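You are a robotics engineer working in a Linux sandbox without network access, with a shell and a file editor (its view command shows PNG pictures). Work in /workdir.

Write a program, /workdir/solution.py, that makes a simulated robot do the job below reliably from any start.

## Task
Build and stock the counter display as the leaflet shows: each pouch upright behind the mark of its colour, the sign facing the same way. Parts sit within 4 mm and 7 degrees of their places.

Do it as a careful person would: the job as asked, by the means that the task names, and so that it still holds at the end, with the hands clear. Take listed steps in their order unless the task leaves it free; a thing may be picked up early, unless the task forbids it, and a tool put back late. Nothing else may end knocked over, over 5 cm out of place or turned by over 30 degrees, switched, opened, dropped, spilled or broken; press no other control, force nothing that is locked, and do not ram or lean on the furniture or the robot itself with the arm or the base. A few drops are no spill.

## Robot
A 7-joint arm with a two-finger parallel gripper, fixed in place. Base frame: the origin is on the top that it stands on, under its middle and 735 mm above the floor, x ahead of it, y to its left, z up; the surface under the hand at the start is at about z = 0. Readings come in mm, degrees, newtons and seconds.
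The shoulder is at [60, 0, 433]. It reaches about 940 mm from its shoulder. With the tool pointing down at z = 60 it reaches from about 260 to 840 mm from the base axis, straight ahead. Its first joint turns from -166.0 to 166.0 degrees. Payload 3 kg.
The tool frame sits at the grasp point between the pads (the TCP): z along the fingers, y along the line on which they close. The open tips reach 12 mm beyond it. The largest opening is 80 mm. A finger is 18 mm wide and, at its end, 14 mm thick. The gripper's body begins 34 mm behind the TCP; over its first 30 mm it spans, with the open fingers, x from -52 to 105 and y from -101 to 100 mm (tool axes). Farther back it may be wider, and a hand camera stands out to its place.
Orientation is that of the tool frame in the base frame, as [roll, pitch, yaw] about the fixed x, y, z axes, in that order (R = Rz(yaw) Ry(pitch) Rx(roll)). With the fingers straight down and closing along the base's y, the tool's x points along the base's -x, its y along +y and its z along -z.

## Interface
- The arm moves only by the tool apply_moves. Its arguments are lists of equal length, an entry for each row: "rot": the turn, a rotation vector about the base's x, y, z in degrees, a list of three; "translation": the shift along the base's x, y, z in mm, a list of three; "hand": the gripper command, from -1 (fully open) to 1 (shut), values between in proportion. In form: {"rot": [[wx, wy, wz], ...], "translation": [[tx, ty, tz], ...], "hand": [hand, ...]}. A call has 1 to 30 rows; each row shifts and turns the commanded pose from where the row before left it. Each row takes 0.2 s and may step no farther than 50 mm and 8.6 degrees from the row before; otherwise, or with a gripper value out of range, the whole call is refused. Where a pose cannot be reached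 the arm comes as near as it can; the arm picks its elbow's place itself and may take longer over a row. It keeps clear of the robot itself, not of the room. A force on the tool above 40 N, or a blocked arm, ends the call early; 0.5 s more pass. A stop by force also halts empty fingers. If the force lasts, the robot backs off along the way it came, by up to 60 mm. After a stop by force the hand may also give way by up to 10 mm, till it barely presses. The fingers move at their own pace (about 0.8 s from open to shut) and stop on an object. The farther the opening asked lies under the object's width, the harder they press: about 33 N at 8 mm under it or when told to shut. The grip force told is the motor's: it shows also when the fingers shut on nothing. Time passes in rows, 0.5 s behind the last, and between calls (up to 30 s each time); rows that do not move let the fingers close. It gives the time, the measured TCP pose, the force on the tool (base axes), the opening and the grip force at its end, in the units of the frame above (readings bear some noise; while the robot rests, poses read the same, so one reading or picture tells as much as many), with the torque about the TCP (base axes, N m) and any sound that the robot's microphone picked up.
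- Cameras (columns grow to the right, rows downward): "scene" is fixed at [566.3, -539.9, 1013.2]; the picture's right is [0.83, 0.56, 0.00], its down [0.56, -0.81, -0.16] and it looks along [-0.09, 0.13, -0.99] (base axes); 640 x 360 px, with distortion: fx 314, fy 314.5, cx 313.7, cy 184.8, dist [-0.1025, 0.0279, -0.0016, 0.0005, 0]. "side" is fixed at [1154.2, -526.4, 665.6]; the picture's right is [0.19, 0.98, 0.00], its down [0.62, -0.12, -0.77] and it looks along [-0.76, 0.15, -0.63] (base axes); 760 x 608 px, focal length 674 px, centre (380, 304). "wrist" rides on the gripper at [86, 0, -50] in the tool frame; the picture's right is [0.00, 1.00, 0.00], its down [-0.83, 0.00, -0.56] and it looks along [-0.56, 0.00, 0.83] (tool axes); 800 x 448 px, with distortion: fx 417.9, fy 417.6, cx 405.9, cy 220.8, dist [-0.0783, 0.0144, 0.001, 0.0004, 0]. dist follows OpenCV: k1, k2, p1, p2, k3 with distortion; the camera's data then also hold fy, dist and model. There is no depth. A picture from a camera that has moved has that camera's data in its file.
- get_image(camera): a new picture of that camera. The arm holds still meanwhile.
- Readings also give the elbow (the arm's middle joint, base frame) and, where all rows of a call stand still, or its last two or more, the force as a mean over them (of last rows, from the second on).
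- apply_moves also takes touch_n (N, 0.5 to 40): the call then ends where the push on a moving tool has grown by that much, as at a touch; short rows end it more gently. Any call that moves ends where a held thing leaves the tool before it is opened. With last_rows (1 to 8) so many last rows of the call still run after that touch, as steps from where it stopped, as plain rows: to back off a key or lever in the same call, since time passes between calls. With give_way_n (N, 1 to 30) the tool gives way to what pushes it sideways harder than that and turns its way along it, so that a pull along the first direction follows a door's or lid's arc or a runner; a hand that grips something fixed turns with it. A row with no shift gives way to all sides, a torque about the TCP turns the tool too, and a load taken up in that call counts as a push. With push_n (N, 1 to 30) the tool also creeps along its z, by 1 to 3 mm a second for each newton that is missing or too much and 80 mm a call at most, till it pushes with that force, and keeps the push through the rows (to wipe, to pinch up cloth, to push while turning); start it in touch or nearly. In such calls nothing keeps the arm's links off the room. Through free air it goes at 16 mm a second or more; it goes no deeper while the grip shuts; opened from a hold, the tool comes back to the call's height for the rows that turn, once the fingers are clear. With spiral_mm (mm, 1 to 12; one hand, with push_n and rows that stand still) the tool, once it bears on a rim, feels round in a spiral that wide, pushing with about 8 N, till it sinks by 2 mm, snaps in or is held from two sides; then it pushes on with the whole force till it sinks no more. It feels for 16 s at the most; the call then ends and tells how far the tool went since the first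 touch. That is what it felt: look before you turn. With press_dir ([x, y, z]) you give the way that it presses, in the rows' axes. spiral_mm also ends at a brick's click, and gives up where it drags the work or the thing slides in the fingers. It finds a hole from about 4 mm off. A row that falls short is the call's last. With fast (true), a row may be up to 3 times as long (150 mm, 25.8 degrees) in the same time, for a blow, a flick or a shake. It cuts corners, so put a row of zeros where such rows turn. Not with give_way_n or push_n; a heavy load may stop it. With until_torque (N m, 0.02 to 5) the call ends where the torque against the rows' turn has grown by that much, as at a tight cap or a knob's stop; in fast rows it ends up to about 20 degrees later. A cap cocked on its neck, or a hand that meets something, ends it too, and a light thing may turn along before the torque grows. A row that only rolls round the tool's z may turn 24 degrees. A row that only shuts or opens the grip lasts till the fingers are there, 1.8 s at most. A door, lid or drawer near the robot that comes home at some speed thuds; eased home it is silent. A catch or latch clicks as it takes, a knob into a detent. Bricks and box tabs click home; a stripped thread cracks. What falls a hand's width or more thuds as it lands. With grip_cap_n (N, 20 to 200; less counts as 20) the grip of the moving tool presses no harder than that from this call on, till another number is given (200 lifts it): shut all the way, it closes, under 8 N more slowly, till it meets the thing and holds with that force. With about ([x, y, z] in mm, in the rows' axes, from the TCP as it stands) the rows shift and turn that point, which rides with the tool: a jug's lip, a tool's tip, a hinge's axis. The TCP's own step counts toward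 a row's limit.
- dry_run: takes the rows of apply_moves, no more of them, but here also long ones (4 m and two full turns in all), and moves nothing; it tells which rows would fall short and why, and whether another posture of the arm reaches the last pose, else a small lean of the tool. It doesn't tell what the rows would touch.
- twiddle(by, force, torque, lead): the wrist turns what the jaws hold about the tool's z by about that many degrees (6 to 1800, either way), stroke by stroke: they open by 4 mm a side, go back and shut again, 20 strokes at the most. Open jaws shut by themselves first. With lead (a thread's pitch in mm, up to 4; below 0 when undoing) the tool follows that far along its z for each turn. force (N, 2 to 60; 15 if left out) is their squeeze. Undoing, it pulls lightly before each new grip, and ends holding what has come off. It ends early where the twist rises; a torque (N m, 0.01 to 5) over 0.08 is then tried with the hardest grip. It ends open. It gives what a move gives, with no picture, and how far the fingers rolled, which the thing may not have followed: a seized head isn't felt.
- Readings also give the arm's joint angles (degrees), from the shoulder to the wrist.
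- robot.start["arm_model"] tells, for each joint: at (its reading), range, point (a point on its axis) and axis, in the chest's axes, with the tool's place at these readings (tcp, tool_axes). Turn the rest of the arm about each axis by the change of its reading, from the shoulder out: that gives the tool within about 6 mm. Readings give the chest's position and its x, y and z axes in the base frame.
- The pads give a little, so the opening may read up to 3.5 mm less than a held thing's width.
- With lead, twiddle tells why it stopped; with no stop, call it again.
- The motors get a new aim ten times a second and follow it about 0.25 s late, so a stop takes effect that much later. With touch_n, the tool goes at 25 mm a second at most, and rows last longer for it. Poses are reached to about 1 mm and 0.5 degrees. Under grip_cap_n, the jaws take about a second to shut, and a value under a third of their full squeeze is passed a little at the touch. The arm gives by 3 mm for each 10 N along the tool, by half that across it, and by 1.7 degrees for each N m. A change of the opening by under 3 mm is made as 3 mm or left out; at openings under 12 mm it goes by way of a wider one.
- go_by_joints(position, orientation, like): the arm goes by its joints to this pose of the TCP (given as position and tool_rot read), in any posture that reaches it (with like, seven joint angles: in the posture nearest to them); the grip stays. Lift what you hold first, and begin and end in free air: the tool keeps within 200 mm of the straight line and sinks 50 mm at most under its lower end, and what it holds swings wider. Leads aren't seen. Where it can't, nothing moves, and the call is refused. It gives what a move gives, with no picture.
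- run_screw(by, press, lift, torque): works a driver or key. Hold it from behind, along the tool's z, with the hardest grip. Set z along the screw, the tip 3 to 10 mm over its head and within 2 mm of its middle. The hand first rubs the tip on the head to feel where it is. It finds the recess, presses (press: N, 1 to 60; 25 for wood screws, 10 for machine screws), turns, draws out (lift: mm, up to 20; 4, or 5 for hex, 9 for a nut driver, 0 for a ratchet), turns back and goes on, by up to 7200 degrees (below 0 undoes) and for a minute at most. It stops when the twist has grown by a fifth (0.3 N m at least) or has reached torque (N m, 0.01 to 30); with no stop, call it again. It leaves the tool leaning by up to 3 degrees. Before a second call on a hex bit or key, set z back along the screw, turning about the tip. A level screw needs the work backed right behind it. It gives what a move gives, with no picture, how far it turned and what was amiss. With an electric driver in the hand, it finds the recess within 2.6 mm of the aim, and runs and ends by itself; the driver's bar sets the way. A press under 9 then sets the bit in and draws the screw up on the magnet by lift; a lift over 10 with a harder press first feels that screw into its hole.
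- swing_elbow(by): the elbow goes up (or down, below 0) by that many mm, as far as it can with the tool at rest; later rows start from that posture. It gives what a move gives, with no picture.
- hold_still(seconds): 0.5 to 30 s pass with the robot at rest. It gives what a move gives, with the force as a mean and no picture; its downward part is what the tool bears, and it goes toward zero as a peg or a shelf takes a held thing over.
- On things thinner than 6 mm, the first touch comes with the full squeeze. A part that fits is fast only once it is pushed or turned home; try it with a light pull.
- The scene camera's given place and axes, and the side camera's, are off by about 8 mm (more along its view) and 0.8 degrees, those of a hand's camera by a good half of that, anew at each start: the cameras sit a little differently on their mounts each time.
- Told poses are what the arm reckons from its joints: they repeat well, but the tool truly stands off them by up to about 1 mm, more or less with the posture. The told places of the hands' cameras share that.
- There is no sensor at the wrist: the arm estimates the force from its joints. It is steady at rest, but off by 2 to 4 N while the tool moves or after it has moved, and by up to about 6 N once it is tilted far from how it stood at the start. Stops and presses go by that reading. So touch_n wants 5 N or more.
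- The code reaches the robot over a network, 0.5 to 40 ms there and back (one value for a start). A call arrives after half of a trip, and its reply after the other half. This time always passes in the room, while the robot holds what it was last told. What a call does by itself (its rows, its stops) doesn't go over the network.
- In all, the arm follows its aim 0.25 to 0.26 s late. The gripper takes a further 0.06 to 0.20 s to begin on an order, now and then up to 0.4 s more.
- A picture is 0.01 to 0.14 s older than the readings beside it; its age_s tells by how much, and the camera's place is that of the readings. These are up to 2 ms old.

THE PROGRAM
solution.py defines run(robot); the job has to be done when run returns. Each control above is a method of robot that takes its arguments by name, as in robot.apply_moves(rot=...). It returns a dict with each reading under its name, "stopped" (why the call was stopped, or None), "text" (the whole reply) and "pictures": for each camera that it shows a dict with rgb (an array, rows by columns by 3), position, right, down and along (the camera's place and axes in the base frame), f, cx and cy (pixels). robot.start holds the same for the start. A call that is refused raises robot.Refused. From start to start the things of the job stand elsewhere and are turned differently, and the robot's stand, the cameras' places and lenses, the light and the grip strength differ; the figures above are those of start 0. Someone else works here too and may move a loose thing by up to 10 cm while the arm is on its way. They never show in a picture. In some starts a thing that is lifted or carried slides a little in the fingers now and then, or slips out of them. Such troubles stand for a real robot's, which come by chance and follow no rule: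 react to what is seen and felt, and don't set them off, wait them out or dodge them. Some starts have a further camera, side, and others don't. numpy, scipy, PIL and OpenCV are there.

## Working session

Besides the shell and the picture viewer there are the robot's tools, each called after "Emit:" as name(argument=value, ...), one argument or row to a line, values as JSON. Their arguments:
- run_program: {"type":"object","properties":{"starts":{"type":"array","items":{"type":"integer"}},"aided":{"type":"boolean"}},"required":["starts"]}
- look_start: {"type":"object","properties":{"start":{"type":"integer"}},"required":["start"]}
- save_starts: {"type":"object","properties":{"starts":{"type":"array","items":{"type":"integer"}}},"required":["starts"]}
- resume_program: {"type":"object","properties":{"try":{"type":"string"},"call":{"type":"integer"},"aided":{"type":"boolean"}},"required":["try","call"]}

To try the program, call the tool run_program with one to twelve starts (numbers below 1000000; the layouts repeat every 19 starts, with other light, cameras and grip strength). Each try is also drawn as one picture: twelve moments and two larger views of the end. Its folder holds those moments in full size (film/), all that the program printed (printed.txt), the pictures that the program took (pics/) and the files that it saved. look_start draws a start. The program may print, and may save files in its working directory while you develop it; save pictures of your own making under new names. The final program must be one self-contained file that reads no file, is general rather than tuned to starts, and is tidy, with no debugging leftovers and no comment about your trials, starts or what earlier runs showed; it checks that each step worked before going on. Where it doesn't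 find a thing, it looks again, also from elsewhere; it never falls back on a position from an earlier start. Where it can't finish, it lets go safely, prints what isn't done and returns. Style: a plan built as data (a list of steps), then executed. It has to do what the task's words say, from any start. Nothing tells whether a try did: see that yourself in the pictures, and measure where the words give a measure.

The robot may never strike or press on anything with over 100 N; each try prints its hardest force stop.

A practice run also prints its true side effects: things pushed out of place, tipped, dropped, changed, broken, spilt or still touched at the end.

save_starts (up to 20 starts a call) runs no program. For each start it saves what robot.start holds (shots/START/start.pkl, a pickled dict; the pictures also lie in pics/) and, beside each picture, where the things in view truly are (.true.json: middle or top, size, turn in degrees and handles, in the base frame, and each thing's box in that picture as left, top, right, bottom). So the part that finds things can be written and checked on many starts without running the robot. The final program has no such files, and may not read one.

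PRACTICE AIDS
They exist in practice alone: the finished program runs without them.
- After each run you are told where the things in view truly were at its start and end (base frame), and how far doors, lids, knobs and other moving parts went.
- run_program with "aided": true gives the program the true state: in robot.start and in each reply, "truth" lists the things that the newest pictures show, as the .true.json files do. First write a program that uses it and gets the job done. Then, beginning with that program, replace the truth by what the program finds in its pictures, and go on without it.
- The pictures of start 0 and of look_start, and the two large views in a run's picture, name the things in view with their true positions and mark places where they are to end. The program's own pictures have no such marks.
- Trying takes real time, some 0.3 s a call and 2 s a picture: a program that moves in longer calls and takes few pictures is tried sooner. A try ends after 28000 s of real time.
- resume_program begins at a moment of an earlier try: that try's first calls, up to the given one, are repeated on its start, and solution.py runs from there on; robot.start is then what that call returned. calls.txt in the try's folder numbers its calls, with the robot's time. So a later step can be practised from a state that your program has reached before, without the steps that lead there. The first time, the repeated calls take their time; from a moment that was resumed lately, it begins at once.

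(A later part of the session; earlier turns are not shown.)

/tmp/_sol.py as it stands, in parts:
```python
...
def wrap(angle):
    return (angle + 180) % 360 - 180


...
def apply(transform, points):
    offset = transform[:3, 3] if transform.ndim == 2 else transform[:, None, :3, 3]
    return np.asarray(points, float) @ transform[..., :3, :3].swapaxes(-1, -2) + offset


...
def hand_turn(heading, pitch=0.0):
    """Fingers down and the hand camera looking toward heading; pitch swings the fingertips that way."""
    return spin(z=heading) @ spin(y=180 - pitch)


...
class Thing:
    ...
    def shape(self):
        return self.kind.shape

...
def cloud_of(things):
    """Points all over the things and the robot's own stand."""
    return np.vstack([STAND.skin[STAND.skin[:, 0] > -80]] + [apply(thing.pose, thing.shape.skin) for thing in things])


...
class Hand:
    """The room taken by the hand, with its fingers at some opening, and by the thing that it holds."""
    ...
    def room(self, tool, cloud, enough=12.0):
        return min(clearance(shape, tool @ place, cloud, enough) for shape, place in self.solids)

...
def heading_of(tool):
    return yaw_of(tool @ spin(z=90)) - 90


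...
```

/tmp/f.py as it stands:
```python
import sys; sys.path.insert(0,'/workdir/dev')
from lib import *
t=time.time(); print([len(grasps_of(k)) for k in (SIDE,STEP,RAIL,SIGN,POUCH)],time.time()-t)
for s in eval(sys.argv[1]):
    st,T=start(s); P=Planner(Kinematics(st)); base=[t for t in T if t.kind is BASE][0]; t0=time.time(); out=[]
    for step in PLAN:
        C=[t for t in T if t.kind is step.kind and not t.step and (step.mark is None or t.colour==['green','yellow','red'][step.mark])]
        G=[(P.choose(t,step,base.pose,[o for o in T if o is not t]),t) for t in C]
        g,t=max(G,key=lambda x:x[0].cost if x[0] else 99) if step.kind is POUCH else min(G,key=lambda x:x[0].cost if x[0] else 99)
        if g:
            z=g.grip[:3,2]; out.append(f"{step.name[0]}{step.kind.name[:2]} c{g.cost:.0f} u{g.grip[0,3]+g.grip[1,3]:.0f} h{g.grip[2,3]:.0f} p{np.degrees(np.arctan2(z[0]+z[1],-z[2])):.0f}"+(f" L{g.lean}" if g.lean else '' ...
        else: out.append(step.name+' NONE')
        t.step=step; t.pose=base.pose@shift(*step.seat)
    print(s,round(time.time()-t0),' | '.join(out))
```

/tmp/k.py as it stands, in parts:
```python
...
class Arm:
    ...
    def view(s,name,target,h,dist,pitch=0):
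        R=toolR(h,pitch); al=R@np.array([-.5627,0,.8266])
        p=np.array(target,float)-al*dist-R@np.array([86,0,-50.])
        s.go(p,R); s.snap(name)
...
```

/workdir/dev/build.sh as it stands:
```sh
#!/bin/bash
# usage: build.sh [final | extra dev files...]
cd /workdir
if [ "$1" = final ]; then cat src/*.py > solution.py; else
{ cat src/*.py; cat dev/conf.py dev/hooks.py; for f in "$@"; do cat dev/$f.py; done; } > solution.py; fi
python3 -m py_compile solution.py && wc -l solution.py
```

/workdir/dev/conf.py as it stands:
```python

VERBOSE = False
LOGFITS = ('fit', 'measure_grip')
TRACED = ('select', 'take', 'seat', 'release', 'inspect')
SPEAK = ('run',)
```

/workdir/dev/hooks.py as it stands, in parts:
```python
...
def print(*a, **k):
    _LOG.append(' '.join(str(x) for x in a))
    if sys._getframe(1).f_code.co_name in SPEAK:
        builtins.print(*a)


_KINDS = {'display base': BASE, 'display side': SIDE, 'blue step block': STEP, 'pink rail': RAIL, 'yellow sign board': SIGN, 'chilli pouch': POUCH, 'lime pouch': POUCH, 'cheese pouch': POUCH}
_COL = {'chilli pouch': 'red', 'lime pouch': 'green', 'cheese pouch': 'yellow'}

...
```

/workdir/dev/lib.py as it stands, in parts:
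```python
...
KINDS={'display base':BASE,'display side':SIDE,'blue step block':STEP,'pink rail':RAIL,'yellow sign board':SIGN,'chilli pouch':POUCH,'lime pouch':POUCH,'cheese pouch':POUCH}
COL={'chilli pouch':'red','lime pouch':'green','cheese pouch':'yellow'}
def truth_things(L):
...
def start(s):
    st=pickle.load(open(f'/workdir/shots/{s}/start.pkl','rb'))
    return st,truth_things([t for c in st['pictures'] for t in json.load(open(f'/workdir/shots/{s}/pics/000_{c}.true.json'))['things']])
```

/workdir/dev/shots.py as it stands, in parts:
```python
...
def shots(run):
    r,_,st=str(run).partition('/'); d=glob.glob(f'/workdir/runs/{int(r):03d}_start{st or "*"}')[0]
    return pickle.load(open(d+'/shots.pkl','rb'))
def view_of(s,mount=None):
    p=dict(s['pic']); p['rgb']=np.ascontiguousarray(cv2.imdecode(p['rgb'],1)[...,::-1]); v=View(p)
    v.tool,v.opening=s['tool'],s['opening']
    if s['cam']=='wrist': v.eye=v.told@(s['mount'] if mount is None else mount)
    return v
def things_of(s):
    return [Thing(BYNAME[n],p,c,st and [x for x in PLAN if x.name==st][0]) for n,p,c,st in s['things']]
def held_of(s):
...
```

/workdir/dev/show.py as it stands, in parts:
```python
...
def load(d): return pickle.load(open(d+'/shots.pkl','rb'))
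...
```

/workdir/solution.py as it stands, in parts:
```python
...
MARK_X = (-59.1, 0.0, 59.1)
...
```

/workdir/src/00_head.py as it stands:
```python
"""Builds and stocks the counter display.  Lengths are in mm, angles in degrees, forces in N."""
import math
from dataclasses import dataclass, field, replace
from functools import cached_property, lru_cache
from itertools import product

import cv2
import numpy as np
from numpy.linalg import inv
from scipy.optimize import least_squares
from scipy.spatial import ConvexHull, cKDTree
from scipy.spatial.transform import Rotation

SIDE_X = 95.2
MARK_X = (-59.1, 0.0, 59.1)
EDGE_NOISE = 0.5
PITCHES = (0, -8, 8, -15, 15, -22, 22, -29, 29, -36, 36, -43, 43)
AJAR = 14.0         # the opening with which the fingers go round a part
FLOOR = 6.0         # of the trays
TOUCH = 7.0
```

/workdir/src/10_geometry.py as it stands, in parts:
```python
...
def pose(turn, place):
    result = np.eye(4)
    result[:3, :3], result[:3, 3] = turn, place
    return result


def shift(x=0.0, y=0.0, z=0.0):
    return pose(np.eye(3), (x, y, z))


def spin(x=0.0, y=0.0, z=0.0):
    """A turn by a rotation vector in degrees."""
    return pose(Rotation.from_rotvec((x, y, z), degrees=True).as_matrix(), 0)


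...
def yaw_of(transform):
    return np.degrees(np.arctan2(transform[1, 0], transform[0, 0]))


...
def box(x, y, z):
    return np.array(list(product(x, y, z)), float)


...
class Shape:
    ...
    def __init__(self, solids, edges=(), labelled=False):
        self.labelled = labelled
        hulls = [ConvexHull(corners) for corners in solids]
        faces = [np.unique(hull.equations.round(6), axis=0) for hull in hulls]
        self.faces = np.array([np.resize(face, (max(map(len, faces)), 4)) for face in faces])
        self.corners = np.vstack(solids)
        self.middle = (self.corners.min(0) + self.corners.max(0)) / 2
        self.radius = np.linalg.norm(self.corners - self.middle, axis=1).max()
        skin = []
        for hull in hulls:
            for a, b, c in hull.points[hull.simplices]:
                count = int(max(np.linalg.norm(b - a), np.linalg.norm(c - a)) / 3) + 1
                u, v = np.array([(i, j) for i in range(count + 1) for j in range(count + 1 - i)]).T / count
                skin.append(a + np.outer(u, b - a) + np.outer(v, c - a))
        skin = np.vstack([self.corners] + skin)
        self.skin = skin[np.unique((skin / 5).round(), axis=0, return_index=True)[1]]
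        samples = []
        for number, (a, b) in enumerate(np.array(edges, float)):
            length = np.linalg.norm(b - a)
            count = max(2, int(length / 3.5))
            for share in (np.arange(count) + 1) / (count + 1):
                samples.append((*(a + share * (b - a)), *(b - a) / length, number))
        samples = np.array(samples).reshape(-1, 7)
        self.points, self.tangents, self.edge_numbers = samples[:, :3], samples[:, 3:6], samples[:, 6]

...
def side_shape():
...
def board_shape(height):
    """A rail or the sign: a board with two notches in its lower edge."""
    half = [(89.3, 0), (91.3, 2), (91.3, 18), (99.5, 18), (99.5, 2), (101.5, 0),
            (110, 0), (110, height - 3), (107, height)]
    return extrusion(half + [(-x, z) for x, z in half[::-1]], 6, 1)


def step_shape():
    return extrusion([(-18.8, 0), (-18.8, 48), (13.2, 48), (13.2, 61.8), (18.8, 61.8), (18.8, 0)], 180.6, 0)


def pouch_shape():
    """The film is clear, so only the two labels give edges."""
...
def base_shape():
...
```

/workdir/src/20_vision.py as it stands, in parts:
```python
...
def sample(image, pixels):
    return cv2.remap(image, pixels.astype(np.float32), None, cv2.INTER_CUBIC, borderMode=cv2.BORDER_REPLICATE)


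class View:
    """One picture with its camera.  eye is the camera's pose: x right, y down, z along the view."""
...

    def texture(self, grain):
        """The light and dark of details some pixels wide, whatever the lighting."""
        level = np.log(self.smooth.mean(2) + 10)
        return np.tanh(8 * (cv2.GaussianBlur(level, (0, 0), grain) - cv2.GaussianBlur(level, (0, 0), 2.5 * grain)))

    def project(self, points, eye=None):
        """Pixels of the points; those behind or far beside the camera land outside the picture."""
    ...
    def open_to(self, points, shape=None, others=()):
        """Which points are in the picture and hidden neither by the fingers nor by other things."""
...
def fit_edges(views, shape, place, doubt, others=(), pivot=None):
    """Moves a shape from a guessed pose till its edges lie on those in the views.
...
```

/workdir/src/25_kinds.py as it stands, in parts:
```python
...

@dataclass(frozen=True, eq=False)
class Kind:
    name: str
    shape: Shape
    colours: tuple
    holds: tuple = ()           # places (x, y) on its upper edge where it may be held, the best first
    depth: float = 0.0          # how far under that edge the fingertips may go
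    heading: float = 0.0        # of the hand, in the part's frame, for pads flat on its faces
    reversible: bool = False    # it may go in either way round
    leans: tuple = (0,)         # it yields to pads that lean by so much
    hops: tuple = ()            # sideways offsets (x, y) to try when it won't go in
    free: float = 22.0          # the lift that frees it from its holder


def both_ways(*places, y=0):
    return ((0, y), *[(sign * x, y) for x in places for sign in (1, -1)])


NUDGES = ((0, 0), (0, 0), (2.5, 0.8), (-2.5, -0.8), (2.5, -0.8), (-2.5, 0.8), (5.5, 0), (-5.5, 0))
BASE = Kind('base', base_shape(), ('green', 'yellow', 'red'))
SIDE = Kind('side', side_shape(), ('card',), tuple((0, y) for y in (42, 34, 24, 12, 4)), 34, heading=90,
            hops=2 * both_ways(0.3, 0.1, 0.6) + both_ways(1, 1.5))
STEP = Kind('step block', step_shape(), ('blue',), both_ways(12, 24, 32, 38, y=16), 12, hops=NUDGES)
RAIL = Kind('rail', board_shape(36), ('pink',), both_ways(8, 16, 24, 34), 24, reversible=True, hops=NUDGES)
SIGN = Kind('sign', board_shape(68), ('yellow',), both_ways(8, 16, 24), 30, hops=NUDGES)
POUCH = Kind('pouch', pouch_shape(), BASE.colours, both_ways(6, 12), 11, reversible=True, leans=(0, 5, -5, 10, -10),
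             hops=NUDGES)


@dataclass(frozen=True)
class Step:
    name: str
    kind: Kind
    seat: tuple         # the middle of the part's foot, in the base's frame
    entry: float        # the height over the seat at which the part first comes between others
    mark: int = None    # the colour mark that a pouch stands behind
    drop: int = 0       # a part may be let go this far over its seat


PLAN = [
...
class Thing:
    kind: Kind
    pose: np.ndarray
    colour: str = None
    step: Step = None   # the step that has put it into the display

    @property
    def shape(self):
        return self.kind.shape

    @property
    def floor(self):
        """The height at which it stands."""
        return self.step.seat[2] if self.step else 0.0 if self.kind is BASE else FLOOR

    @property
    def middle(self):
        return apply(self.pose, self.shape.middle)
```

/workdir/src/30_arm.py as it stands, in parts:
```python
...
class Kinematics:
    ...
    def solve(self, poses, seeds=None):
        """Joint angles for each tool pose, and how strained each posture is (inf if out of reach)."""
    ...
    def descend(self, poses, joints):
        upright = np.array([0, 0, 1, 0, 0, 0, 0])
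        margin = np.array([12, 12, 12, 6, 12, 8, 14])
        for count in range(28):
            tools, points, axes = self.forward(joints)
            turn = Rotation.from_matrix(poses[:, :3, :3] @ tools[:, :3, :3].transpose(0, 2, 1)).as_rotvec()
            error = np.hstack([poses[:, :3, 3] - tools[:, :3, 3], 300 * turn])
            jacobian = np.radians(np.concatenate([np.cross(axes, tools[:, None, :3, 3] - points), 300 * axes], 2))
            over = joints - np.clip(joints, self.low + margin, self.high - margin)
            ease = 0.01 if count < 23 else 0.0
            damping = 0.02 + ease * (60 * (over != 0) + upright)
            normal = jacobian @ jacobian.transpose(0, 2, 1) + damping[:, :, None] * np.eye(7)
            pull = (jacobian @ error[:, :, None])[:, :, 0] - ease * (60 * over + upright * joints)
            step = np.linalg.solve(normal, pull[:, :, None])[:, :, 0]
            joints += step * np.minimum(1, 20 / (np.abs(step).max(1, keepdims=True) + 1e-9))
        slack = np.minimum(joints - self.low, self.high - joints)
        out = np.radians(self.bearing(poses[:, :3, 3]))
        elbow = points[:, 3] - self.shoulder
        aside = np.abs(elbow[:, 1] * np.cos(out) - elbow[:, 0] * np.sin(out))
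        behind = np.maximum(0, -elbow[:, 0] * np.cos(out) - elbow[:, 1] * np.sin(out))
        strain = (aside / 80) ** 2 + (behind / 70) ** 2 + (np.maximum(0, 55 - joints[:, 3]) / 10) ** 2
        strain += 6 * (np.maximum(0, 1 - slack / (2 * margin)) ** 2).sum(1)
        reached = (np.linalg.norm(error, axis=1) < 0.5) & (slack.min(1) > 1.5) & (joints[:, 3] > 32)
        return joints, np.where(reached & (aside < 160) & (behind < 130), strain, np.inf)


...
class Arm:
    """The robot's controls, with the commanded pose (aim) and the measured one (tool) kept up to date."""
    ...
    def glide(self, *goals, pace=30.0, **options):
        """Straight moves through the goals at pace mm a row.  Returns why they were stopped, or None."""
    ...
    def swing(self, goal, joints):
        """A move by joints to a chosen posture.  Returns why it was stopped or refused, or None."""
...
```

```bash
cd /workdir; cat > /tmp/col.py <<'E'
import sys; sys.path.insert(0,'/workdir/dev')
from shots import *
def stats(views,T):
    out={}
    for v in views:
        hsv=cv2.cvtColor(v.smooth/255,cv2.COLOR_RGB2HSV)
        for t in T:
            groups={t.kind.name[:4]+(t.colour or '')[:1]:t.shape.skin}
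            if t.kind is POUCH: groups={k:p[(p[:,2]<78)&(p[:,2]>10)&(np.abs(p[:,0])<18)] for k,p in groups.items()}
            if t.kind is BASE:
                groups={'base':box(np.arange(-80,80,8),(-30,40,55),(24,)),'table':box(np.arange(-100,100,8),(-85,85),(0,))}
                for x,c in zip(MARK_X,'GYR'): groups['mk'+c]=box(x+np.arange(-18,18,3),(-57,-53),(24.6,))
            for k,p in groups.items():
                P=apply(t.pose,p); ok=v.open_to(P,(t.shape,t.pose),[o for o in T if o is not t])
                if ok.sum():
                    u=v.project(P[ok]).round().astype(int); out.setdefault(k,[]).append(hsv[u[:,1],u[:,0]])
    r=''
    for k in ('table','base','side','mkY','sign','poucy','mkR','poucr','rail','mkG','poucg','step'):
        a=np.vstack(out[k]); h=a[:,0]
        if k in('mkR','poucr','rail'): h=wrap(h)
        r+=f"{k} {np.median(h):.0f}/{np.median(a[:,1])*100:.0f} "
    return r
for run in ('8/0','11/1','11/2','11/3','12/4','12/5','12/6','12/7','12/8','12/9'):
    S=shots(run); T=things_of(S[16]); print(run,stats([view_of(S[i],S[16]['mount']) for i in range(4,16)],T))
E
python3 /tmp/col.py; python3 - <<'E'
import cv2,numpy as np
ims=[cv2.resize(cv2.imread(f'/workdir/shots/{s}/pics/000_scene.png'),None,fx=.6,fy=.6,interpolation=cv2.INTER_AREA) for s in range(19)]
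ims.append(ims[0]*0)
cv2.imwrite('/tmp/v.png',np.vstack([np.hstack(ims[i:i+4]) for i in range(0,20,4)]))
E
```

```text
8/0 table 28/46 base 31/56 side 30/57 mkY 42/85 sign 38/76 poucy 36/67 mkR 2/78 poucr 13/57 rail -15/54 mkG 119/55 poucg 75/38 step 217/33 
11/1 table 29/36 base 34/46 side 32/50 mkY 45/78 sign 41/62 poucy 37/54 mkR 0/72 poucr 9/47 rail -25/47 mkG 127/54 poucg 91/30 step 218/40 
11/2 table 33/42 base 35/51 side 34/54 mkY 45/82 sign 43/67 poucy 40/56 mkR 2/73 poucr 16/51 rail -17/51 mkG 123/56 poucg 85/34 step 213/30 
11/3 table 26/40 base 30/50 side 28/54 mkY 41/80 sign 37/70 poucy 31/55 mkR 1/72 poucr 11/50 rail -21/50 mkG 123/53 poucg 65/32 step 222/32 
12/4 table 29/32 base 34/41 side 32/46 mkY 47/76 sign 43/60 poucy 38/49 mkR -2/70 poucr 9/41 rail -29/48 mkG 131/55 poucg 96/27 step 219/43 
12/5 table 29/35 base 34/45 side 33/50 mkY 45/79 sign 41/68 poucy 39/54 mkR -0/71 poucr 14/46 rail -26/49 mkG 127/57 poucg 93/29 step 217/39 
12/6 table 26/40 base 31/50 side 29/51 mkY 42/81 sign 38/70 poucy 35/62 mkR 0/72 poucr 11/51 rail -22/52 mkG 123/52 poucg 80/33 step 220/37 
12/7 table 32/34 base 36/45 side 34/47 mkY 48/80 sign 42/64 poucy 40/52 mkR -0/70 poucr 15/45 rail -27/44 mkG 129/61 poucg 91/30 step 216/41 
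12/8 table 29/39 base 34/49 side 32/51 mkY 44/82 sign 40/72 poucy 38/61 mkR 0/72 poucr 12/49 rail -22/50 mkG 125/56 poucg 86/32 step 218/40 
12/9 table 29/36 base 34/48 side 33/49 mkY 45/79 sign 40/67 poucy 38/55 mkR -0/71 poucr 13/47 rail -25/48 mkG 128/58 poucg 88/31 step 217/40 
```

View /tmp/v.png

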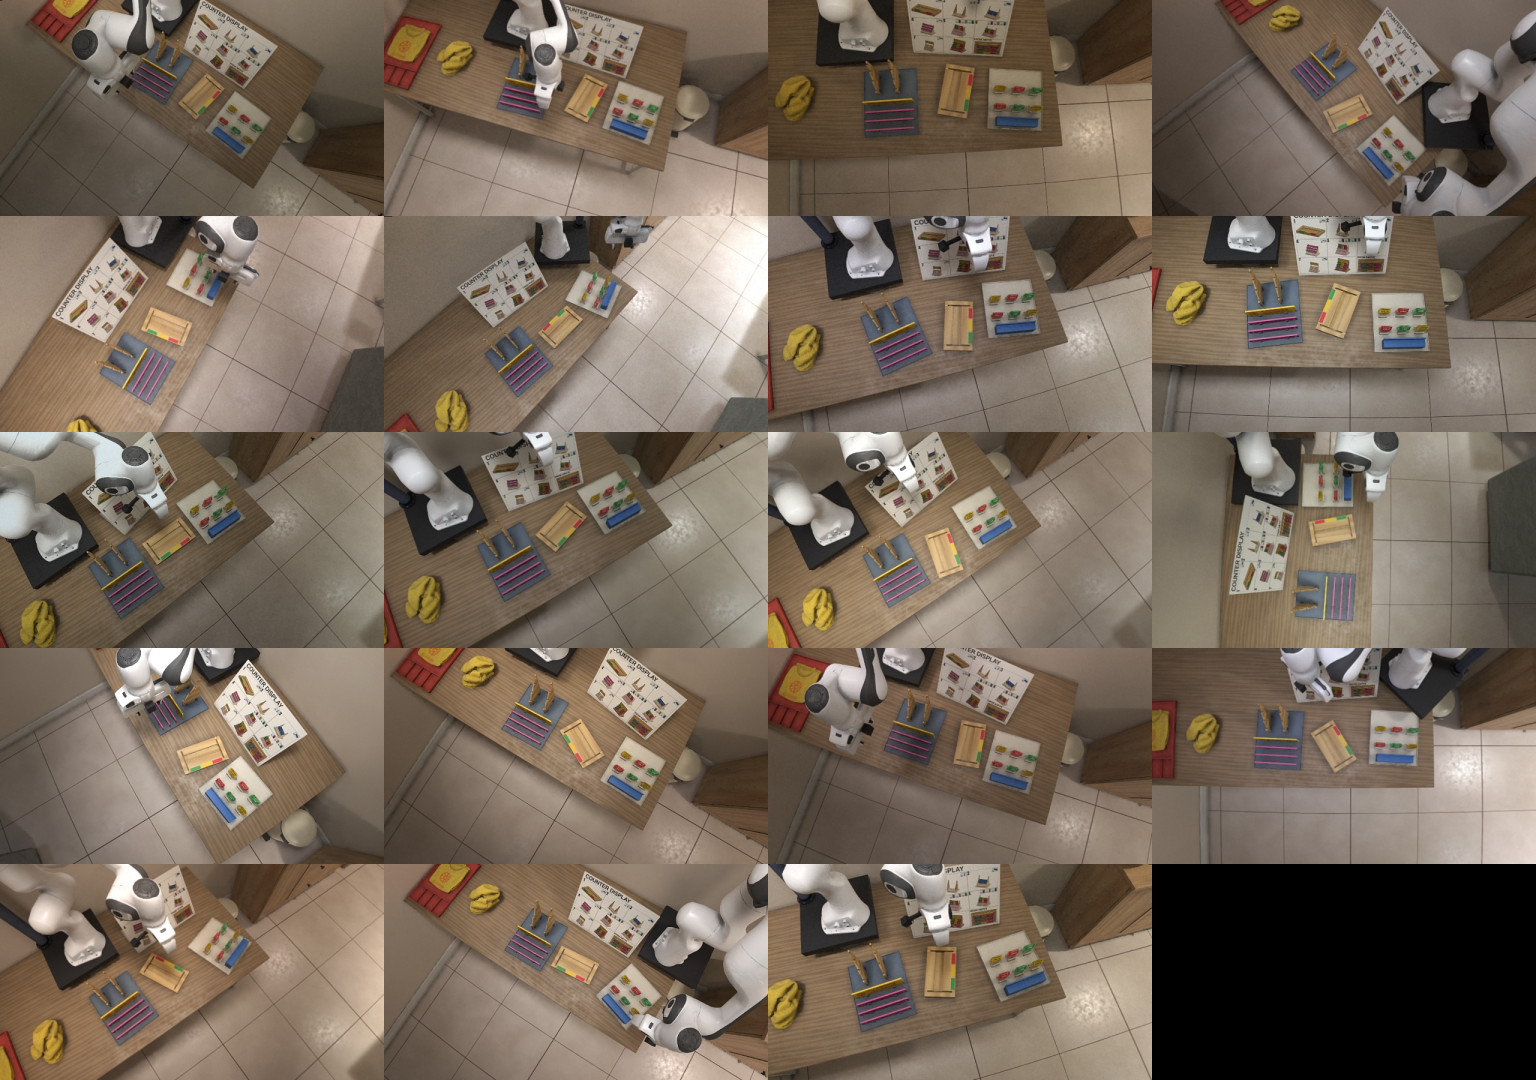

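```bash
cd /workdir; python3 - <<'E'
p='src/20_vision.py'; s=open(p).read()
s=s.replace('''    def texture(self, grain):''','''    def likeness(self, colour):
        hue, width, purity = COLOURS[colour]
        hues = cv2.cvtColor(self.smooth, cv2.COLOR_RGB2HSV)[..., 0]
        return np.exp(-(wrap(hues - hue) / width) ** 4) * np.clip(0.5 + (self.vividness - purity) / 0.16, 0, 1)

    def texture(self, grain):''')
open(p,'w').write(s)
p='src/00_head.py'; s=open(p).read()
s=s.replace("from itertools import product","from itertools import permutations, product")
s+='''CELL = 3.0          # of the grid on which things are sought
COLOURS = {         # hue, its tolerance, and the purity from which a colour counts
    'red': (2, 14, 0.48), 'yellow': (45, 13, 0.62), 'green': (122, 40, 0.3),
    'pink': (335, 19, 0.35), 'blue': (217, 28, 0.38), 'card': (33, 13, 0.36),
}
FLAVOURS = ('green', 'yellow', 'red')
'''
open(p,'w').write(s)

p='src/25_kinds.py'; s=open(p).read()
a=s.index("@dataclass(frozen=True, eq=False)\nclass Kind"); b=s.index("@dataclass(frozen=True)\nclass Step")
s=s[:a]+'''@dataclass(frozen=True, eq=False)
class Kind:
    name: str
    shape: Shape
    patches: tuple              # level cuts (x, y, half length, half width, z) in which its colour shows
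    colourings: tuple           # the colours that those patches may have
    holds: tuple = ()           # places (x, y) on its upper edge where it may be held, the best first
    depth: float = 0.0          # how far under that edge the fingertips may go
    heading: float = 0.0        # of the hand, in the part's frame, for pads flat on its faces
    reversible: bool = False    # it may go in either way round
    leans: tuple = (0,)         # it yields to pads that lean by so much
    hops: tuple = ()            # sideways offsets (x, y) to try when it won't go in
    free: float = 22.0          # the lift that frees it from its holder


def both_ways(*places, y=0):
    return ((0, y), *[(sign * x, y) for x in places for sign in (1, -1)])


def plain(*colours):
    return tuple((colour,) * 3 for colour in colours)


NUDGES = ((0, 0), (0, 0), (2.5, 0.8), (-2.5, -0.8), (2.5, -0.8), (-2.5, 0.8), (5.5, 0), (-5.5, 0))
BASE = Kind('base', base_shape(), tuple((x, -55, 25, 7, 24.6) for x in MARK_X), tuple(permutations(FLAVOURS)))
SIDE = Kind('side', side_shape(), ((0, 0, 3, 51, 30), (0, 21, 3, 30, 75), (0, 40, 3, 12, 125)), plain('card'),
            tuple((0, y) for y in (42, 34, 24, 12, 4)), 34, heading=90,
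            hops=2 * both_ways(0.3, 0.1, 0.6) + both_ways(1, 1.5))
STEP = Kind('step block', step_shape(), ((0, 0, 89, 17, 46), (0, 16, 89, 3, 60)), plain('blue'),
            both_ways(12, 24, 32, 38, y=16), 12, hops=NUDGES)
RAIL = Kind('rail', board_shape(36), ((0, 0, 108, 3, 34), (0, 0, 108, 3, 24)), plain('pink'),
            both_ways(8, 16, 24, 34), 24, reversible=True, hops=NUDGES)
SIGN = Kind('sign', board_shape(68), ((0, 0, 108, 3, 66), (0, 0, 108, 3, 54)), plain('yellow'),
            both_ways(8, 16, 24), 30, hops=NUDGES)
POUCH = Kind('pouch', pouch_shape(), ((0, 0, 21, 3, 76), (0, 0, 21, 7, 64)), plain(*FLAVOURS),
             both_ways(6, 12), 11, reversible=True, leans=(0, 5, -5, 10, -10), hops=NUDGES)


'''+s[b:]
s=s.replace("    colour: str = None\n","    colours: tuple = None\n")
open(p,'w').write(s)
E
cat > src/50_finding.py <<'E'


# ---------------------------------------------------------------- finding things by their colours

@lru_cache(maxsize=None)
def stencils(patch):
    """For each turn, weights on the grid that add up a patch and take away a ring round it."""
    x, y, length, width, _ = patch
    reach = CELL * math.ceil((math.hypot(abs(x) + length, abs(y) + width) + 16) / CELL)
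    cells = np.arange(-reach, reach + 1, CELL)
    grid = np.stack(np.meshgrid(cells, cells, [0.0]), -1)[:, :, 0]
    result = []
    for yaw in range(0, 360, 3):
        local = apply(spin(z=-yaw), grid)
        outside = np.maximum(np.abs(local[..., 0] - x) - length, np.abs(local[..., 1] - y) - width)
        core, ring = np.clip(0.5 - outside / CELL, 0, 1), np.clip(2 - np.abs(outside - 10) / CELL, 0, 1)
        result.append((core / core.sum() - ring / ring.sum()).astype(np.float32))
    return result


def guesses(views, kind, centre, radius, others=()):
    """Upright things whose coloured patches show at the same place in all the views: (score, thing), best first."""
    floor = 0.0 if kind is BASE else FLOOR
    cells = np.arange(-radius, radius + 1, CELL)
    grid = np.stack(np.meshgrid(cells + centre[0], cells + centre[1], [floor]), -1)[:, :, 0]

    @lru_cache(maxsize=None)
    def response(patch, colour):
        points = grid + (0, 0, patch[4])
        seen = np.array([view.open_to(points.reshape(-1, 3), None, others).reshape(grid.shape[:2]) for view in views])
        logs = np.log([sample(view.likeness(colour), view.project(points)).clip(0) + 0.08 for view in views])
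        plane = np.exp((logs * seen).sum(0) / seen.sum(0).clip(1)) * (seen.sum(0) >= min(2, len(views)))
        return np.array([cv2.filter2D(plane.astype(np.float32), -1, stencil) for stencil in stencils(patch)])

    found = []
    for colours in kind.colourings:
        scores = np.mean([response(patch, colour) for patch, colour in zip(kind.patches, colours)], 0)
        scores = scores[:60] if kind.reversible else scores
        for _ in range(8):
            turn, row, column = np.unravel_index(scores.argmax(), scores.shape)
            if scores[turn, row, column] < 0.15:
                break
            found.append((scores[turn, row, column], Thing(kind, shift(*grid[row, column]) @ spin(z=3 * turn), colours)))
            near = np.arange(turn - 20, turn + 21) % len(scores)
            spot = np.abs(apply(inv(found[-1][1].pose), grid)[..., :2] - kind.shape.middle[:2]) < kind.shape.half[:2] + 12
            scores[near] *= ~spot.all(2)
    return sorted(found, key=lambda guess: -guess[0])
E
python3 - <<'E'
p='/workdir/src/10_geometry.py'; s=open(p).read()
s=s.replace("        self.radius = np.linalg.norm(self.corners - self.middle, axis=1).max()\n","        self.half = self.corners.max(0) - self.middle\n        self.radius = np.linalg.norm(self.corners - self.middle, axis=1).max()\n")
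open(p,'w').write(s)
import re
for p in ('/workdir/dev/hooks.py','/workdir/dev/aided.py','/workdir/dev/lib.py','/workdir/dev/shots.py','/workdir/dev/evalpouch.py'):
    s=open(p).read()
    s=re.sub(r'\.colour\b','.colours',s)
    s=s.replace("{'chilli pouch': 'red', 'lime pouch': 'green', 'cheese pouch': 'yellow'}","{'chilli pouch': ('red',) * 3, 'lime pouch': ('green',) * 3, 'cheese pouch': ('yellow',) * 3}")
    s=s.replace("{'chilli pouch':'red','lime pouch':'green','cheese pouch':'yellow'}","{'chilli pouch':('red',)*3,'lime pouch':('green',)*3,'cheese pouch':('yellow',)*3}")
    open(p,'w').write(s)
E
cat > /tmp/d1.py <<'E'
import sys; sys.path.insert(0,'/workdir/dev')
from shots import *
def judge(G,T,kind,tol=25):
    out=''
    for sc,g in G[:7]:
        t=min([t for t in T if t.kind is kind],key=lambda t:np.linalg.norm(t.middle-g.middle),default=None)
        ok=t is not None and np.linalg.norm(t.middle-g.middle)<tol
        flip=ok and abs(wrap(yaw_of(t.pose)-yaw_of(g.pose)))>90 and not kind.reversible
        out+=f" {sc*100:.0f}{'f' if flip else '+' if ok else 'x'}"
    return out
for s in range(19):
    st,T=start(s); v=View(st['pictures']['scene']); gaze=v.eye[:3,3]-v.eye[:3,2]*v.eye[2,3]/v.eye[2,2]
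    t=time.time(); line=''
    for kind in (BASE,RAIL,STEP):
        G=guesses([v],kind,gaze,510); line+=f' | {kind.name[:4]}'+judge(G[:4],T,kind,40)
        if kind is BASE: line+=' '+''.join(c[0] for c in G[0][1].colours)+str(np.round(G[0][1].pose[:2,3]-gaze[:2]))
    print(s,line,'%.0fs'%(time.time()-t),flush=True)
E
python3 /tmp/d1.py
```

```text
0  | base 82+ 81x 56x 55x gyr[ 12. 105.] | rail 91+ 85+ 77+ 37x | step 73f 70+ 24x 24x 22s
1  | base 89+ 88x 59x 59x gyr[51. 84.] | rail 87+ 77+ 63+ 39x | step 72+ 69f 26x 22x 22s
2  | base 91+ 91x 63x 62x gyr[ 3. 90.] | rail 90+ 88+ 85+ 40x | step 66+ 65f 23x 22x 25s
3  | base 69x 68+ 51x 50x ryg[-96. 108.] | rail 90+ 86+ 69+ 38x | step 78f 75+ 25x 25x 24s
4  | base 70x 70+ 50x 50x ryg[165. -81.] | rail 75+ 56+ 39+ 32x | step 47x 44f 21x 22s
5  | base 84x 84+ 54x 53x ryg[ -81. -144.] | rail 91+ 87+ 81+ 37x | step 69+ 61f 28x 27x 27s
6  | base 80+ 78x 51x 51x gyr[9. 0.] | rail 88+ 85+ 81+ 38x | step 77f 74+ 26x 26x 26s
7  | base 85x 85+ 55x 55x ryg[-111.  114.] | rail 90+ 85+ 77+ 39x | step 78f 75+ 26x 25x 24s
8  | base 88x 87+ 57x 57x ryg[-72. -45.] | rail 90+ 84+ 79+ 43x | step 75f 73+ 26x 26x 20s
9  | base 86+ 86x 56x 56x gyr[-6. 99.] | rail 92+ 88+ 84+ 39x | step 75f 75+ 27x 26x 19s
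10  | base 70+ 69x 56x 55x gyr[-84.  -6.] | rail 75+ 65+ 46+ 32x | step 74f 70+ 26x 24x 21s
11  | base 79x 78+ 48x 48x ryg[-69. 177.] | rail 15+ | step 49+ 48f 20x 18x 21s
12  | base 73+ 73x 53x 53x gyr[24. 72.] | rail 58+ 51+ 30x 29+ | step 75f 74+ 26x 25x 24s
13  | base 80+ 79x 56x 56x gyr[-3. 96.] | rail 89+ 85+ 71+ 40x | step 74f 72+ 24x 24x 22s
14  | base 89+ 88x 61x 60x gyr[45. 96.] | rail 93+ 93+ 87+ 41x | step 77f 73+ 25x 25x 23s
15  | base 67+ 67x 48x 48x gyr[-21. -69.] | rail 60+ 45+ 41+ 24x | step 77f 74+ 26x 25x 26s
16  | base 89+ 88x 62x 61x gyr[-102.   84.] | rail 94+ 92+ 92+ 73x | step 67+ 64f 25x 24x 22s
17  | base 76+ 75x 56x 55x gyr[-54. -18.] | rail 84+ 78+ 61+ 36x | step 75f 71+ 25x 25x 26s
18  | base 91x 90+ 61x 61x ryg[42.  0.] | rail 93+ 92+ 90+ 40x | step 77f 73+ 27x 27x 23s
```

```bash
cd /workdir; python3 - <<'E'
p='src/50_finding.py'; s=open(p).read()
s=s.replace("def stencils(patch):","def stencils(patch, cell):").replace("CELL","cell").replace("range(0, 360, 3)","range(0, 360, cell)")
s=s.replace("def guesses(views, kind, centre, radius, others=()):","def guesses(views, kind, centre, radius, cell, others=()):")
s=s.replace("stencils(patch)]","stencils(patch, cell)]").replace("scores[:60]","scores[:180 // cell]").replace("spin(z=3 * turn)","spin(z=cell * turn)")
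s=s.replace("np.arange(turn - 20, turn + 21) % len(scores)","(turn + np.arange(-60 // cell, 60 // cell + 1)) % len(scores)")
s=s.replace("scores[near] *= ~spot.all(2)","scores[near[:, None], *np.nonzero(spot.all(2))] = 0")
s=s.replace("scores[near[:, None], *np.nonzero(spot.all(2))] = 0","scores[(near[:, None], *np.nonzero(spot.all(2)))] = 0")
open(p,'w').write(s)
p='src/00_head.py'; s=open(p).read()
s=s.replace("CELL = 3.0          # of the grid on which things are sought\n","")
open(p,'w').write(s)
E
cat > /tmp/d2.py <<'E'
import sys; sys.path.insert(0,'/workdir/dev')
from shots import *
for run in sys.argv[1:]:
    S=shots(run); T=things_of(S[16]); t0=time.time()
    for ids,kinds in (((10,11,12),(RAIL,SIGN,SIDE)),((13,14,15),(STEP,POUCH))):
        V=[view_of(S[i]) for i in ids]; c=np.mean([t.middle for t in T if t.kind in kinds],0)
        line=run
        for kind in kinds:
            line+=f' | {kind.name[:4]}'
            G=guesses(V,kind,c,240,3); n=sum(t.kind is kind for t in T)
            for sc,g in G[:n+3]:
                t=min([t for t in T if t.kind is kind],key=lambda t:np.linalg.norm(t.middle-g.middle))
                f=fit_edges(V,kind.shape,g.pose,(4,4,.6,.3,.3,3),[o for o in T if o is not t])
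                e=np.linalg.norm(t.middle-apply(f.pose,kind.shape.middle)); ok=e<2.5 and (kind is not POUCH or t.colours==g.colours)
                flip=abs(wrap(yaw_of(t.pose)-yaw_of(g.pose)))>90 and not kind.reversible
                line+=f" {sc*100:.0f}/{f.support*100:.0f}{'f' if flip else '+' if ok else 'x'}"
        print(line,'%.0fs'%(time.time()-t0),flush=True)
E
sed -i "s/return \[Thing(BYNAME\[n\],p,c,/return [Thing(BYNAME[n],p,(c,)*3 if isinstance(c,str) else c,/" dev/shots.py
(python3 /tmp/d2.py 8/0 11/1 11/2 11/3 12/4 > /tmp/o1 &  python3 /tmp/d2.py 12/5 12/6 12/7 12/8 12/9 > /tmp/o2; wait); cat /tmp/o1 /tmp/o2
```

```text
8/0 | rail 89/95+ 88/97+ 83/95+ 37/49x 36/55x 36/49x | sign 62/96+ 62/96f 28/49x 28/48f | side 67/85+ 56/83+ 53/37f 46/37f 39/41f 14s
8/0 | step 60/87+ 31/46f 21/55x 20/51x | pouc 91/68+ 89/69+ 77/83+ 68/74+ 68/54+ 53/68+ 35/19x 35/18x 34/23x 23s
11/1 | rail 89/92+ 88/96+ 84/91+ 41/56x 40/48x 40/57x | sign 40/96+ 40/96f 18/51x 18/53f | side 67/90+ 55/91+ 50/39f 41/43f 41/38f 15s
11/1 | step 76/84+ 42/59f 27/53x 26/53x | pouc 92/69+ 92/72+ 85/70+ 75/85+ 71/70+ 68/78+ 36/18x 34/21x 34/23x 25s
11/2 | rail 88/87+ 88/91+ 78/83+ 40/51x 37/62x 36/47x | sign 53/95+ 53/95f 27/52x 27/52f | side 65/84+ 52/79+ 49/35f 48/32f 47/33f 13s
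11/2 | step 73/90+ 40/41f 26/54x 24/55x | pouc 93/57+ 87/61+ 80/58+ 69/55+ 65/69+ 58/47+ 34/19x 34/22x 33/18x 22s
11/3 | rail 95/93+ 94/93+ 94/95+ 40/55x 40/52x 40/54x | sign 62/95+ 62/95f 28/48x 28/48f | side 48/33f 48/85+ 46/33f 46/27x 40/88+ 13s
11/3 | step 67/95+ 42/44f 26/56x 21/49x | pouc 85/59+ 83/67+ 64/72+ 54/42+ 51/58+ 39/39x 32/15x 30/12x 29/14x 22s
12/4 | rail 89/94+ 86/92+ 86/93+ 38/50x 36/53x 36/52x | sign 22/98f 22/98+ | side 59/88+ 57/85+ 42/43x 36/43x 34/48x 14s
12/4 | step 77/90+ 65/51f 26/53x 26/54x | pouc 91/69+ 90/59+ 83/58+ 81/69+ 77/52+ 74/59+ 37/22x 35/14x 33/18x 22s
12/5 | rail 94/92+ 92/90+ 92/95+ 41/52x 40/58x 39/52x | sign 66/95+ 66/95f 29/51x 29/50f | side 57/84+ 49/88+ 38/38x 37/35f 37/33f 15s
12/5 | step 72/92+ 66/51f 25/48x 24/36f | pouc 94/68x 88/62+ 83/62+ 81/48+ 80/55+ 74/61+ 35/24x 35/19x 34/24x 24s
12/6 | rail 91/91+ 90/96+ 89/96+ 42/56x 41/54x 41/52x | sign 48/96+ 48/96f 22/54x 22/51f | side 59/86+ 57/43f 48/42x 46/36x 40/33x 16s
12/6 | step 71/96+ 55/52f 27/56x 23/49x | pouc 89/71+ 86/92+ 84/68+ 77/74+ 71/65+ 58/67+ 41/16x 39/51x 34/23x 25s
12/7 | rail 86/89+ 84/97+ 83/94+ 41/51x 40/52x 40/56x | sign 36/95+ 36/95f 18/50x 18/50f | side 61/92+ 58/83+ 52/43f 43/35f 36/36f 14s
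12/7 | step 76/98+ 56/45f 26/50x 25/52x | pouc 94/60+ 90/80+ 83/76+ 80/82+ 70/80+ 69/79+ 35/13x 33/20x 33/20x 22s
12/8 | rail 93/96+ 92/93+ 84/96+ 40/47x 40/58x 38/55x | sign 51/97+ 51/97f 23/52f 23/52x | side 62/89+ 58/87+ 48/33f 44/35f 41/38f 14s
12/8 | step 72/86+ 39/46f 24/52x 24/54x | pouc 92/54+ 91/55+ 79/66+ 77/84+ 75/69+ 69/66+ 36/23x 34/15x 34/24x 22s
12/9 | rail 91/90+ 91/89+ 88/91+ 41/47x 40/42x 39/54x | sign 44/92+ 44/92f 18/46x 18/48f | side 61/79+ 56/81+ 56/36f 40/29f 40/40f 15s
12/9 | step 76/92+ 56/39f 25/49x 25/49x | pouc 89/52+ 81/52+ 75/59+ 74/54+ 60/58+ 59/73+ 31/23x 30/13x 30/18x 23s
```

```bash
cd /workdir; python3 - <<'E'
p='src/30_arm.py'; s=open(p).read()
s=s.replace("""        return joints, np.where(reached & (aside < 160) & (behind < 130), strain, np.inf)""","""        natural = (aside < 160) & (behind < 130) & (np.abs(joints[:, 4]) < 70)
        return joints, np.where(reached & natural, strain, np.inf)""")
open(p,'w').write(s)
E
cat > dev/exp_body.py <<'E'


def run(robot):
    arm = Arm(robot); K = arm.kinematics
    rng = np.random.default_rng(0); out = []
    arm.glide(shift(z=max(0, 400 - arm.aim[2, 3])) @ arm.aim)
    for bearing in (-90, -60, -30, 30, 60, 90):
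        for rel in (-170, -130, -90, -45, 0, 45, 90, 130):
            T = shift(60, 0, 0) @ spin(z=bearing) @ shift(360, 0, 380) @ hand_turn(rel, 0)
            j, s = K.solve([T])
            if not np.isfinite(s[0]) or arm.swing(T, j[0]):
                continue
            for k in range(9):
                G = shift(60, 0, 0) @ spin(z=bearing) @ shift(rng.uniform(190, 290), 0, rng.uniform(40, 260)) @ hand_turn(rel, rng.uniform(-40, 40))
                jj, ss = K.solve([G], [arm.joints])
                if not np.isfinite(ss[0]):
                    continue
                w = Rotation.from_matrix(G[:3, :3] @ arm.aim[:3, :3].T).as_rotvec(degrees=True)
                r = robot.dry_run(rot=[w.tolist()], translation=[(G - arm.aim)[:3, 3].tolist()], hand=[-1])
                out.append((arm.aim, arm.joints, G, jj[0], ss[0], r['text']))
    pickle.dump(out, open('body.pkl', 'wb'))
E
dev/build.sh exp_body
```

```text
1355 solution.py
```

Emit:
run_program(
  starts=[8],
)

```text
start 8: the program ran to its end; ended at 117 s after 127 calls; force stops 16, the hardest at 59 N; side effects: none; picture: runs/013_start8/film.png
truly, at the start (base frame, mm): display base middle [435.0, -295.0, 12.0], turned 0.0 degrees; display side middle [111.0, -221.0, 90.0], turned -1.0 degrees; display side middle [201.0, -222.0, 90.0], turned -1.0 degrees; blue step block middle [703.0, -400.0, 37.0], turned -2.0 degrees; pink rail middle [158.0, -434.0, 24.0], turned -1.0 degrees; pink rail middle [158.0, -394.0, 24.0], turned -1.0 degrees; pink rail middle [159.0, -354.0, 24.0], turned -1.0 degrees; yellow sign board middle [159.0, -314.0, 40.0], turned -1.0 degrees; chilli pouch middle [625.0, -334.0, 52.0], turned -2.0 degrees; lime pouch middle [705.0, -337.0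, 52.0], turned -2.0 degrees; cheese pouch middle [785.0, -339.0, 52.0], turned -2.0 degrees; cheese pouch middle [628.0, -254.0, 52.0], turned -2.0 degrees; chilli pouch middle [708.0, -257.0, 52.0], turned -2.0 degrees; lime pouch middle [800.0, -259.0, 52.0], turned -1.0 degrees; counter display leaflet middle [454.0, 12.0, 133.0], turned 13.0 degrees; pouch tray middle [706.0, -292.0, 13.0], turned -2.0 degrees
truly, at the end (base frame, mm): display base middle [435.0, -295.0, 12.0], turned 0.0 degrees; display side middle [111.0, -221.0, 90.0], turned -1.0 degrees; display side middle [201.0, -222.0, 90.0], turned -1.0 degrees; blue step block middle [703.0, -400.0, 37.0], turned -2.0 degrees; pink rail middle [158.0, -434.0, 24.0], turned -1.0 degrees; pink rail middle [158.0, -394.0, 24.0], turned -1.0 degrees; pink rail middle [159.0, -354.0, 24.0], turned -1.0 degrees; yellow sign board middle [159.0, -314.0, 40.0], turned -1.0 degrees; chilli pouch middle [625.0, -334.0, 52.0], turned -2.0 degrees; lime pouch middle [705.0, -337.0, 52.0], turned -2.0 degrees; cheese pouch middle [785.0, -339.0, 52.0], turned -2.0 degrees; cheese pouch middle [628.0, -254.0, 52.0], turned -2.0 degrees; chilli pouch middle [708.0, -257.0, 52.0], turned -2.0 degrees; lime pouch middle [800.0, -259.0, 52.0], turned -1.0 degrees; counter display leaflet middle [454.0, 12.0, 133.0], turned 13.0 degrees
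```

```bash
cd /workdir; python3 - <<'E'
import sys; sys.path.insert(0,'dev')
from shots import *
import re
D=pickle.load(open(sorted(glob.glob('runs/*_start8/body.pkl'))[-1],'rb')); print(len(D))
from collections import Counter
print(Counter(re.sub(r'[-\d.]+','#',d[5])[:260] for d in D).most_common(5))
E
```

```text
78
[('every row is in reach', 75), ("would fall short: row # (row #: the arm would meet the robot's body; short by # mm and # degrees; no clear posture reaches the last pose from here; it does with the tool turned by [#, #, #] degrees about the base axes)", 3)]
```

```bash
cd /workdir; grep -v dry_run runs/013_start8/calls.txt | cut -c1-150 | awk '{printf "%s; ", $0}' | cut -c1-2500; echo; python3 - <<'E'
import sys; sys.path.insert(0,'dev')
from shots import *
import re
D=pickle.load(open('runs/013_start8/body.pkl','rb'))
print(sorted({(int(d[0][0,3]),int(d[0][1,3])) for d in D}))
R=[(round(Hand(80).room(d[2],cloud_of([]),150)),'X' if 'short' in d[5] else '') for d in D]
print(sorted(R)[:25])
for d in D:
    if 'short' in d[5]: print(d[2][:3,3],d[2][:3,2],round(heading_of(d[2])),d[3],re.search(r'short by [\d.]+',d[5])[0])
E
```

```text
1 1.6 s apply_moves; 2 6.0 s go_by_joints; 6 14.1 s go_by_joints; 7 16.3 s go_by_joints; 8 18.4 s go_by_joints; 12 20.7 s go_by_joints; 18 22.9 s go_by_joints; 23 25.2 s go_by_joints; 26 27.2 s go_by_joints; 32 29.8 s go_by_joints; 38 38.0 s go_by_joints; 39 40.3 s go_by_joints; 42 42.4 s go_by_joints; 47 44.7 s go_by_joints; 52 47.0 s go_by_joints; 56 49.2 s go_by_joints; 59 51.4 s go_by_joints; 65 54.1 s go_by_joints; 68 62.3 s go_by_joints; 69 64.5 s go_by_joints; 70 66.6 s go_by_joints; 74 68.8 s go_by_joints; 79 71.0 s go_by_joints; 85 73.4 s go_by_joints; 86 75.4 s go_by_joints; 90 78.3 s go_by_joints; 92 85.9 s go_by_joints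; 94 88.0 s go_by_joints; 97 90.1 s go_by_joints; 99 92.2 s go_by_joints; 104 94.3 s go_by_joints; 107 96.5 s go_by_joints; 111 98.0 s go_by_joints; 112 99.7 s go_by_joints; 113 101.3 s go_by_joints; 114 102.8 s go_by_joints; 115 104.2 s go_by_joints; 116 105.5 s go_by_joints; 117 106.4 s go_by_joints; 118 107.5 s go_by_joints; 119 108.6 s go_by_joints; 120 110.6 s go_by_joints; 121 111.9 s go_by_joints; 122 113.1 s go_by_joints; 123 114.1 s go_by_joints; 124 115.1 s go_by_joints; 125 116.1 s go_by_joints; 126 117.1 s go_by_joints; 

[(60, -360), (240, -311), (371, -179), (371, 179)]
[(-16, 'X'), (-13, 'X'), (-6, 'X'), (0, ''), (7, ''), (8, ''), (14, ''), (17, ''), (20, ''), (20, ''), (20, ''), (21, ''), (23, ''), (25, ''), (28, ''), (29, ''), (29, ''), (32, ''), (32, ''), (33, ''), (34, ''), (36, ''), (38, ''), (40, ''), (40, '')]
[ 183.53 -213.97   60.65] [ 0.13  0.08 -0.99] -150 [-68.55  34.7   -6.73 169.02 -30.79 -24.5  104.07] short by 6.0
[ 236.93 -102.15   43.02] [-0.02  0.09 -1.  ] -75 [-34.67  39.64  -1.6  172.48  -9.21 -28.31  47.03] short by 20.0
[225.76  95.7   64.58] [-0.12 -0.44 -0.89] 75 [ 28.4   26.51  -0.12 163.65 -65.55  21.3   20.59] short by 14.0
```

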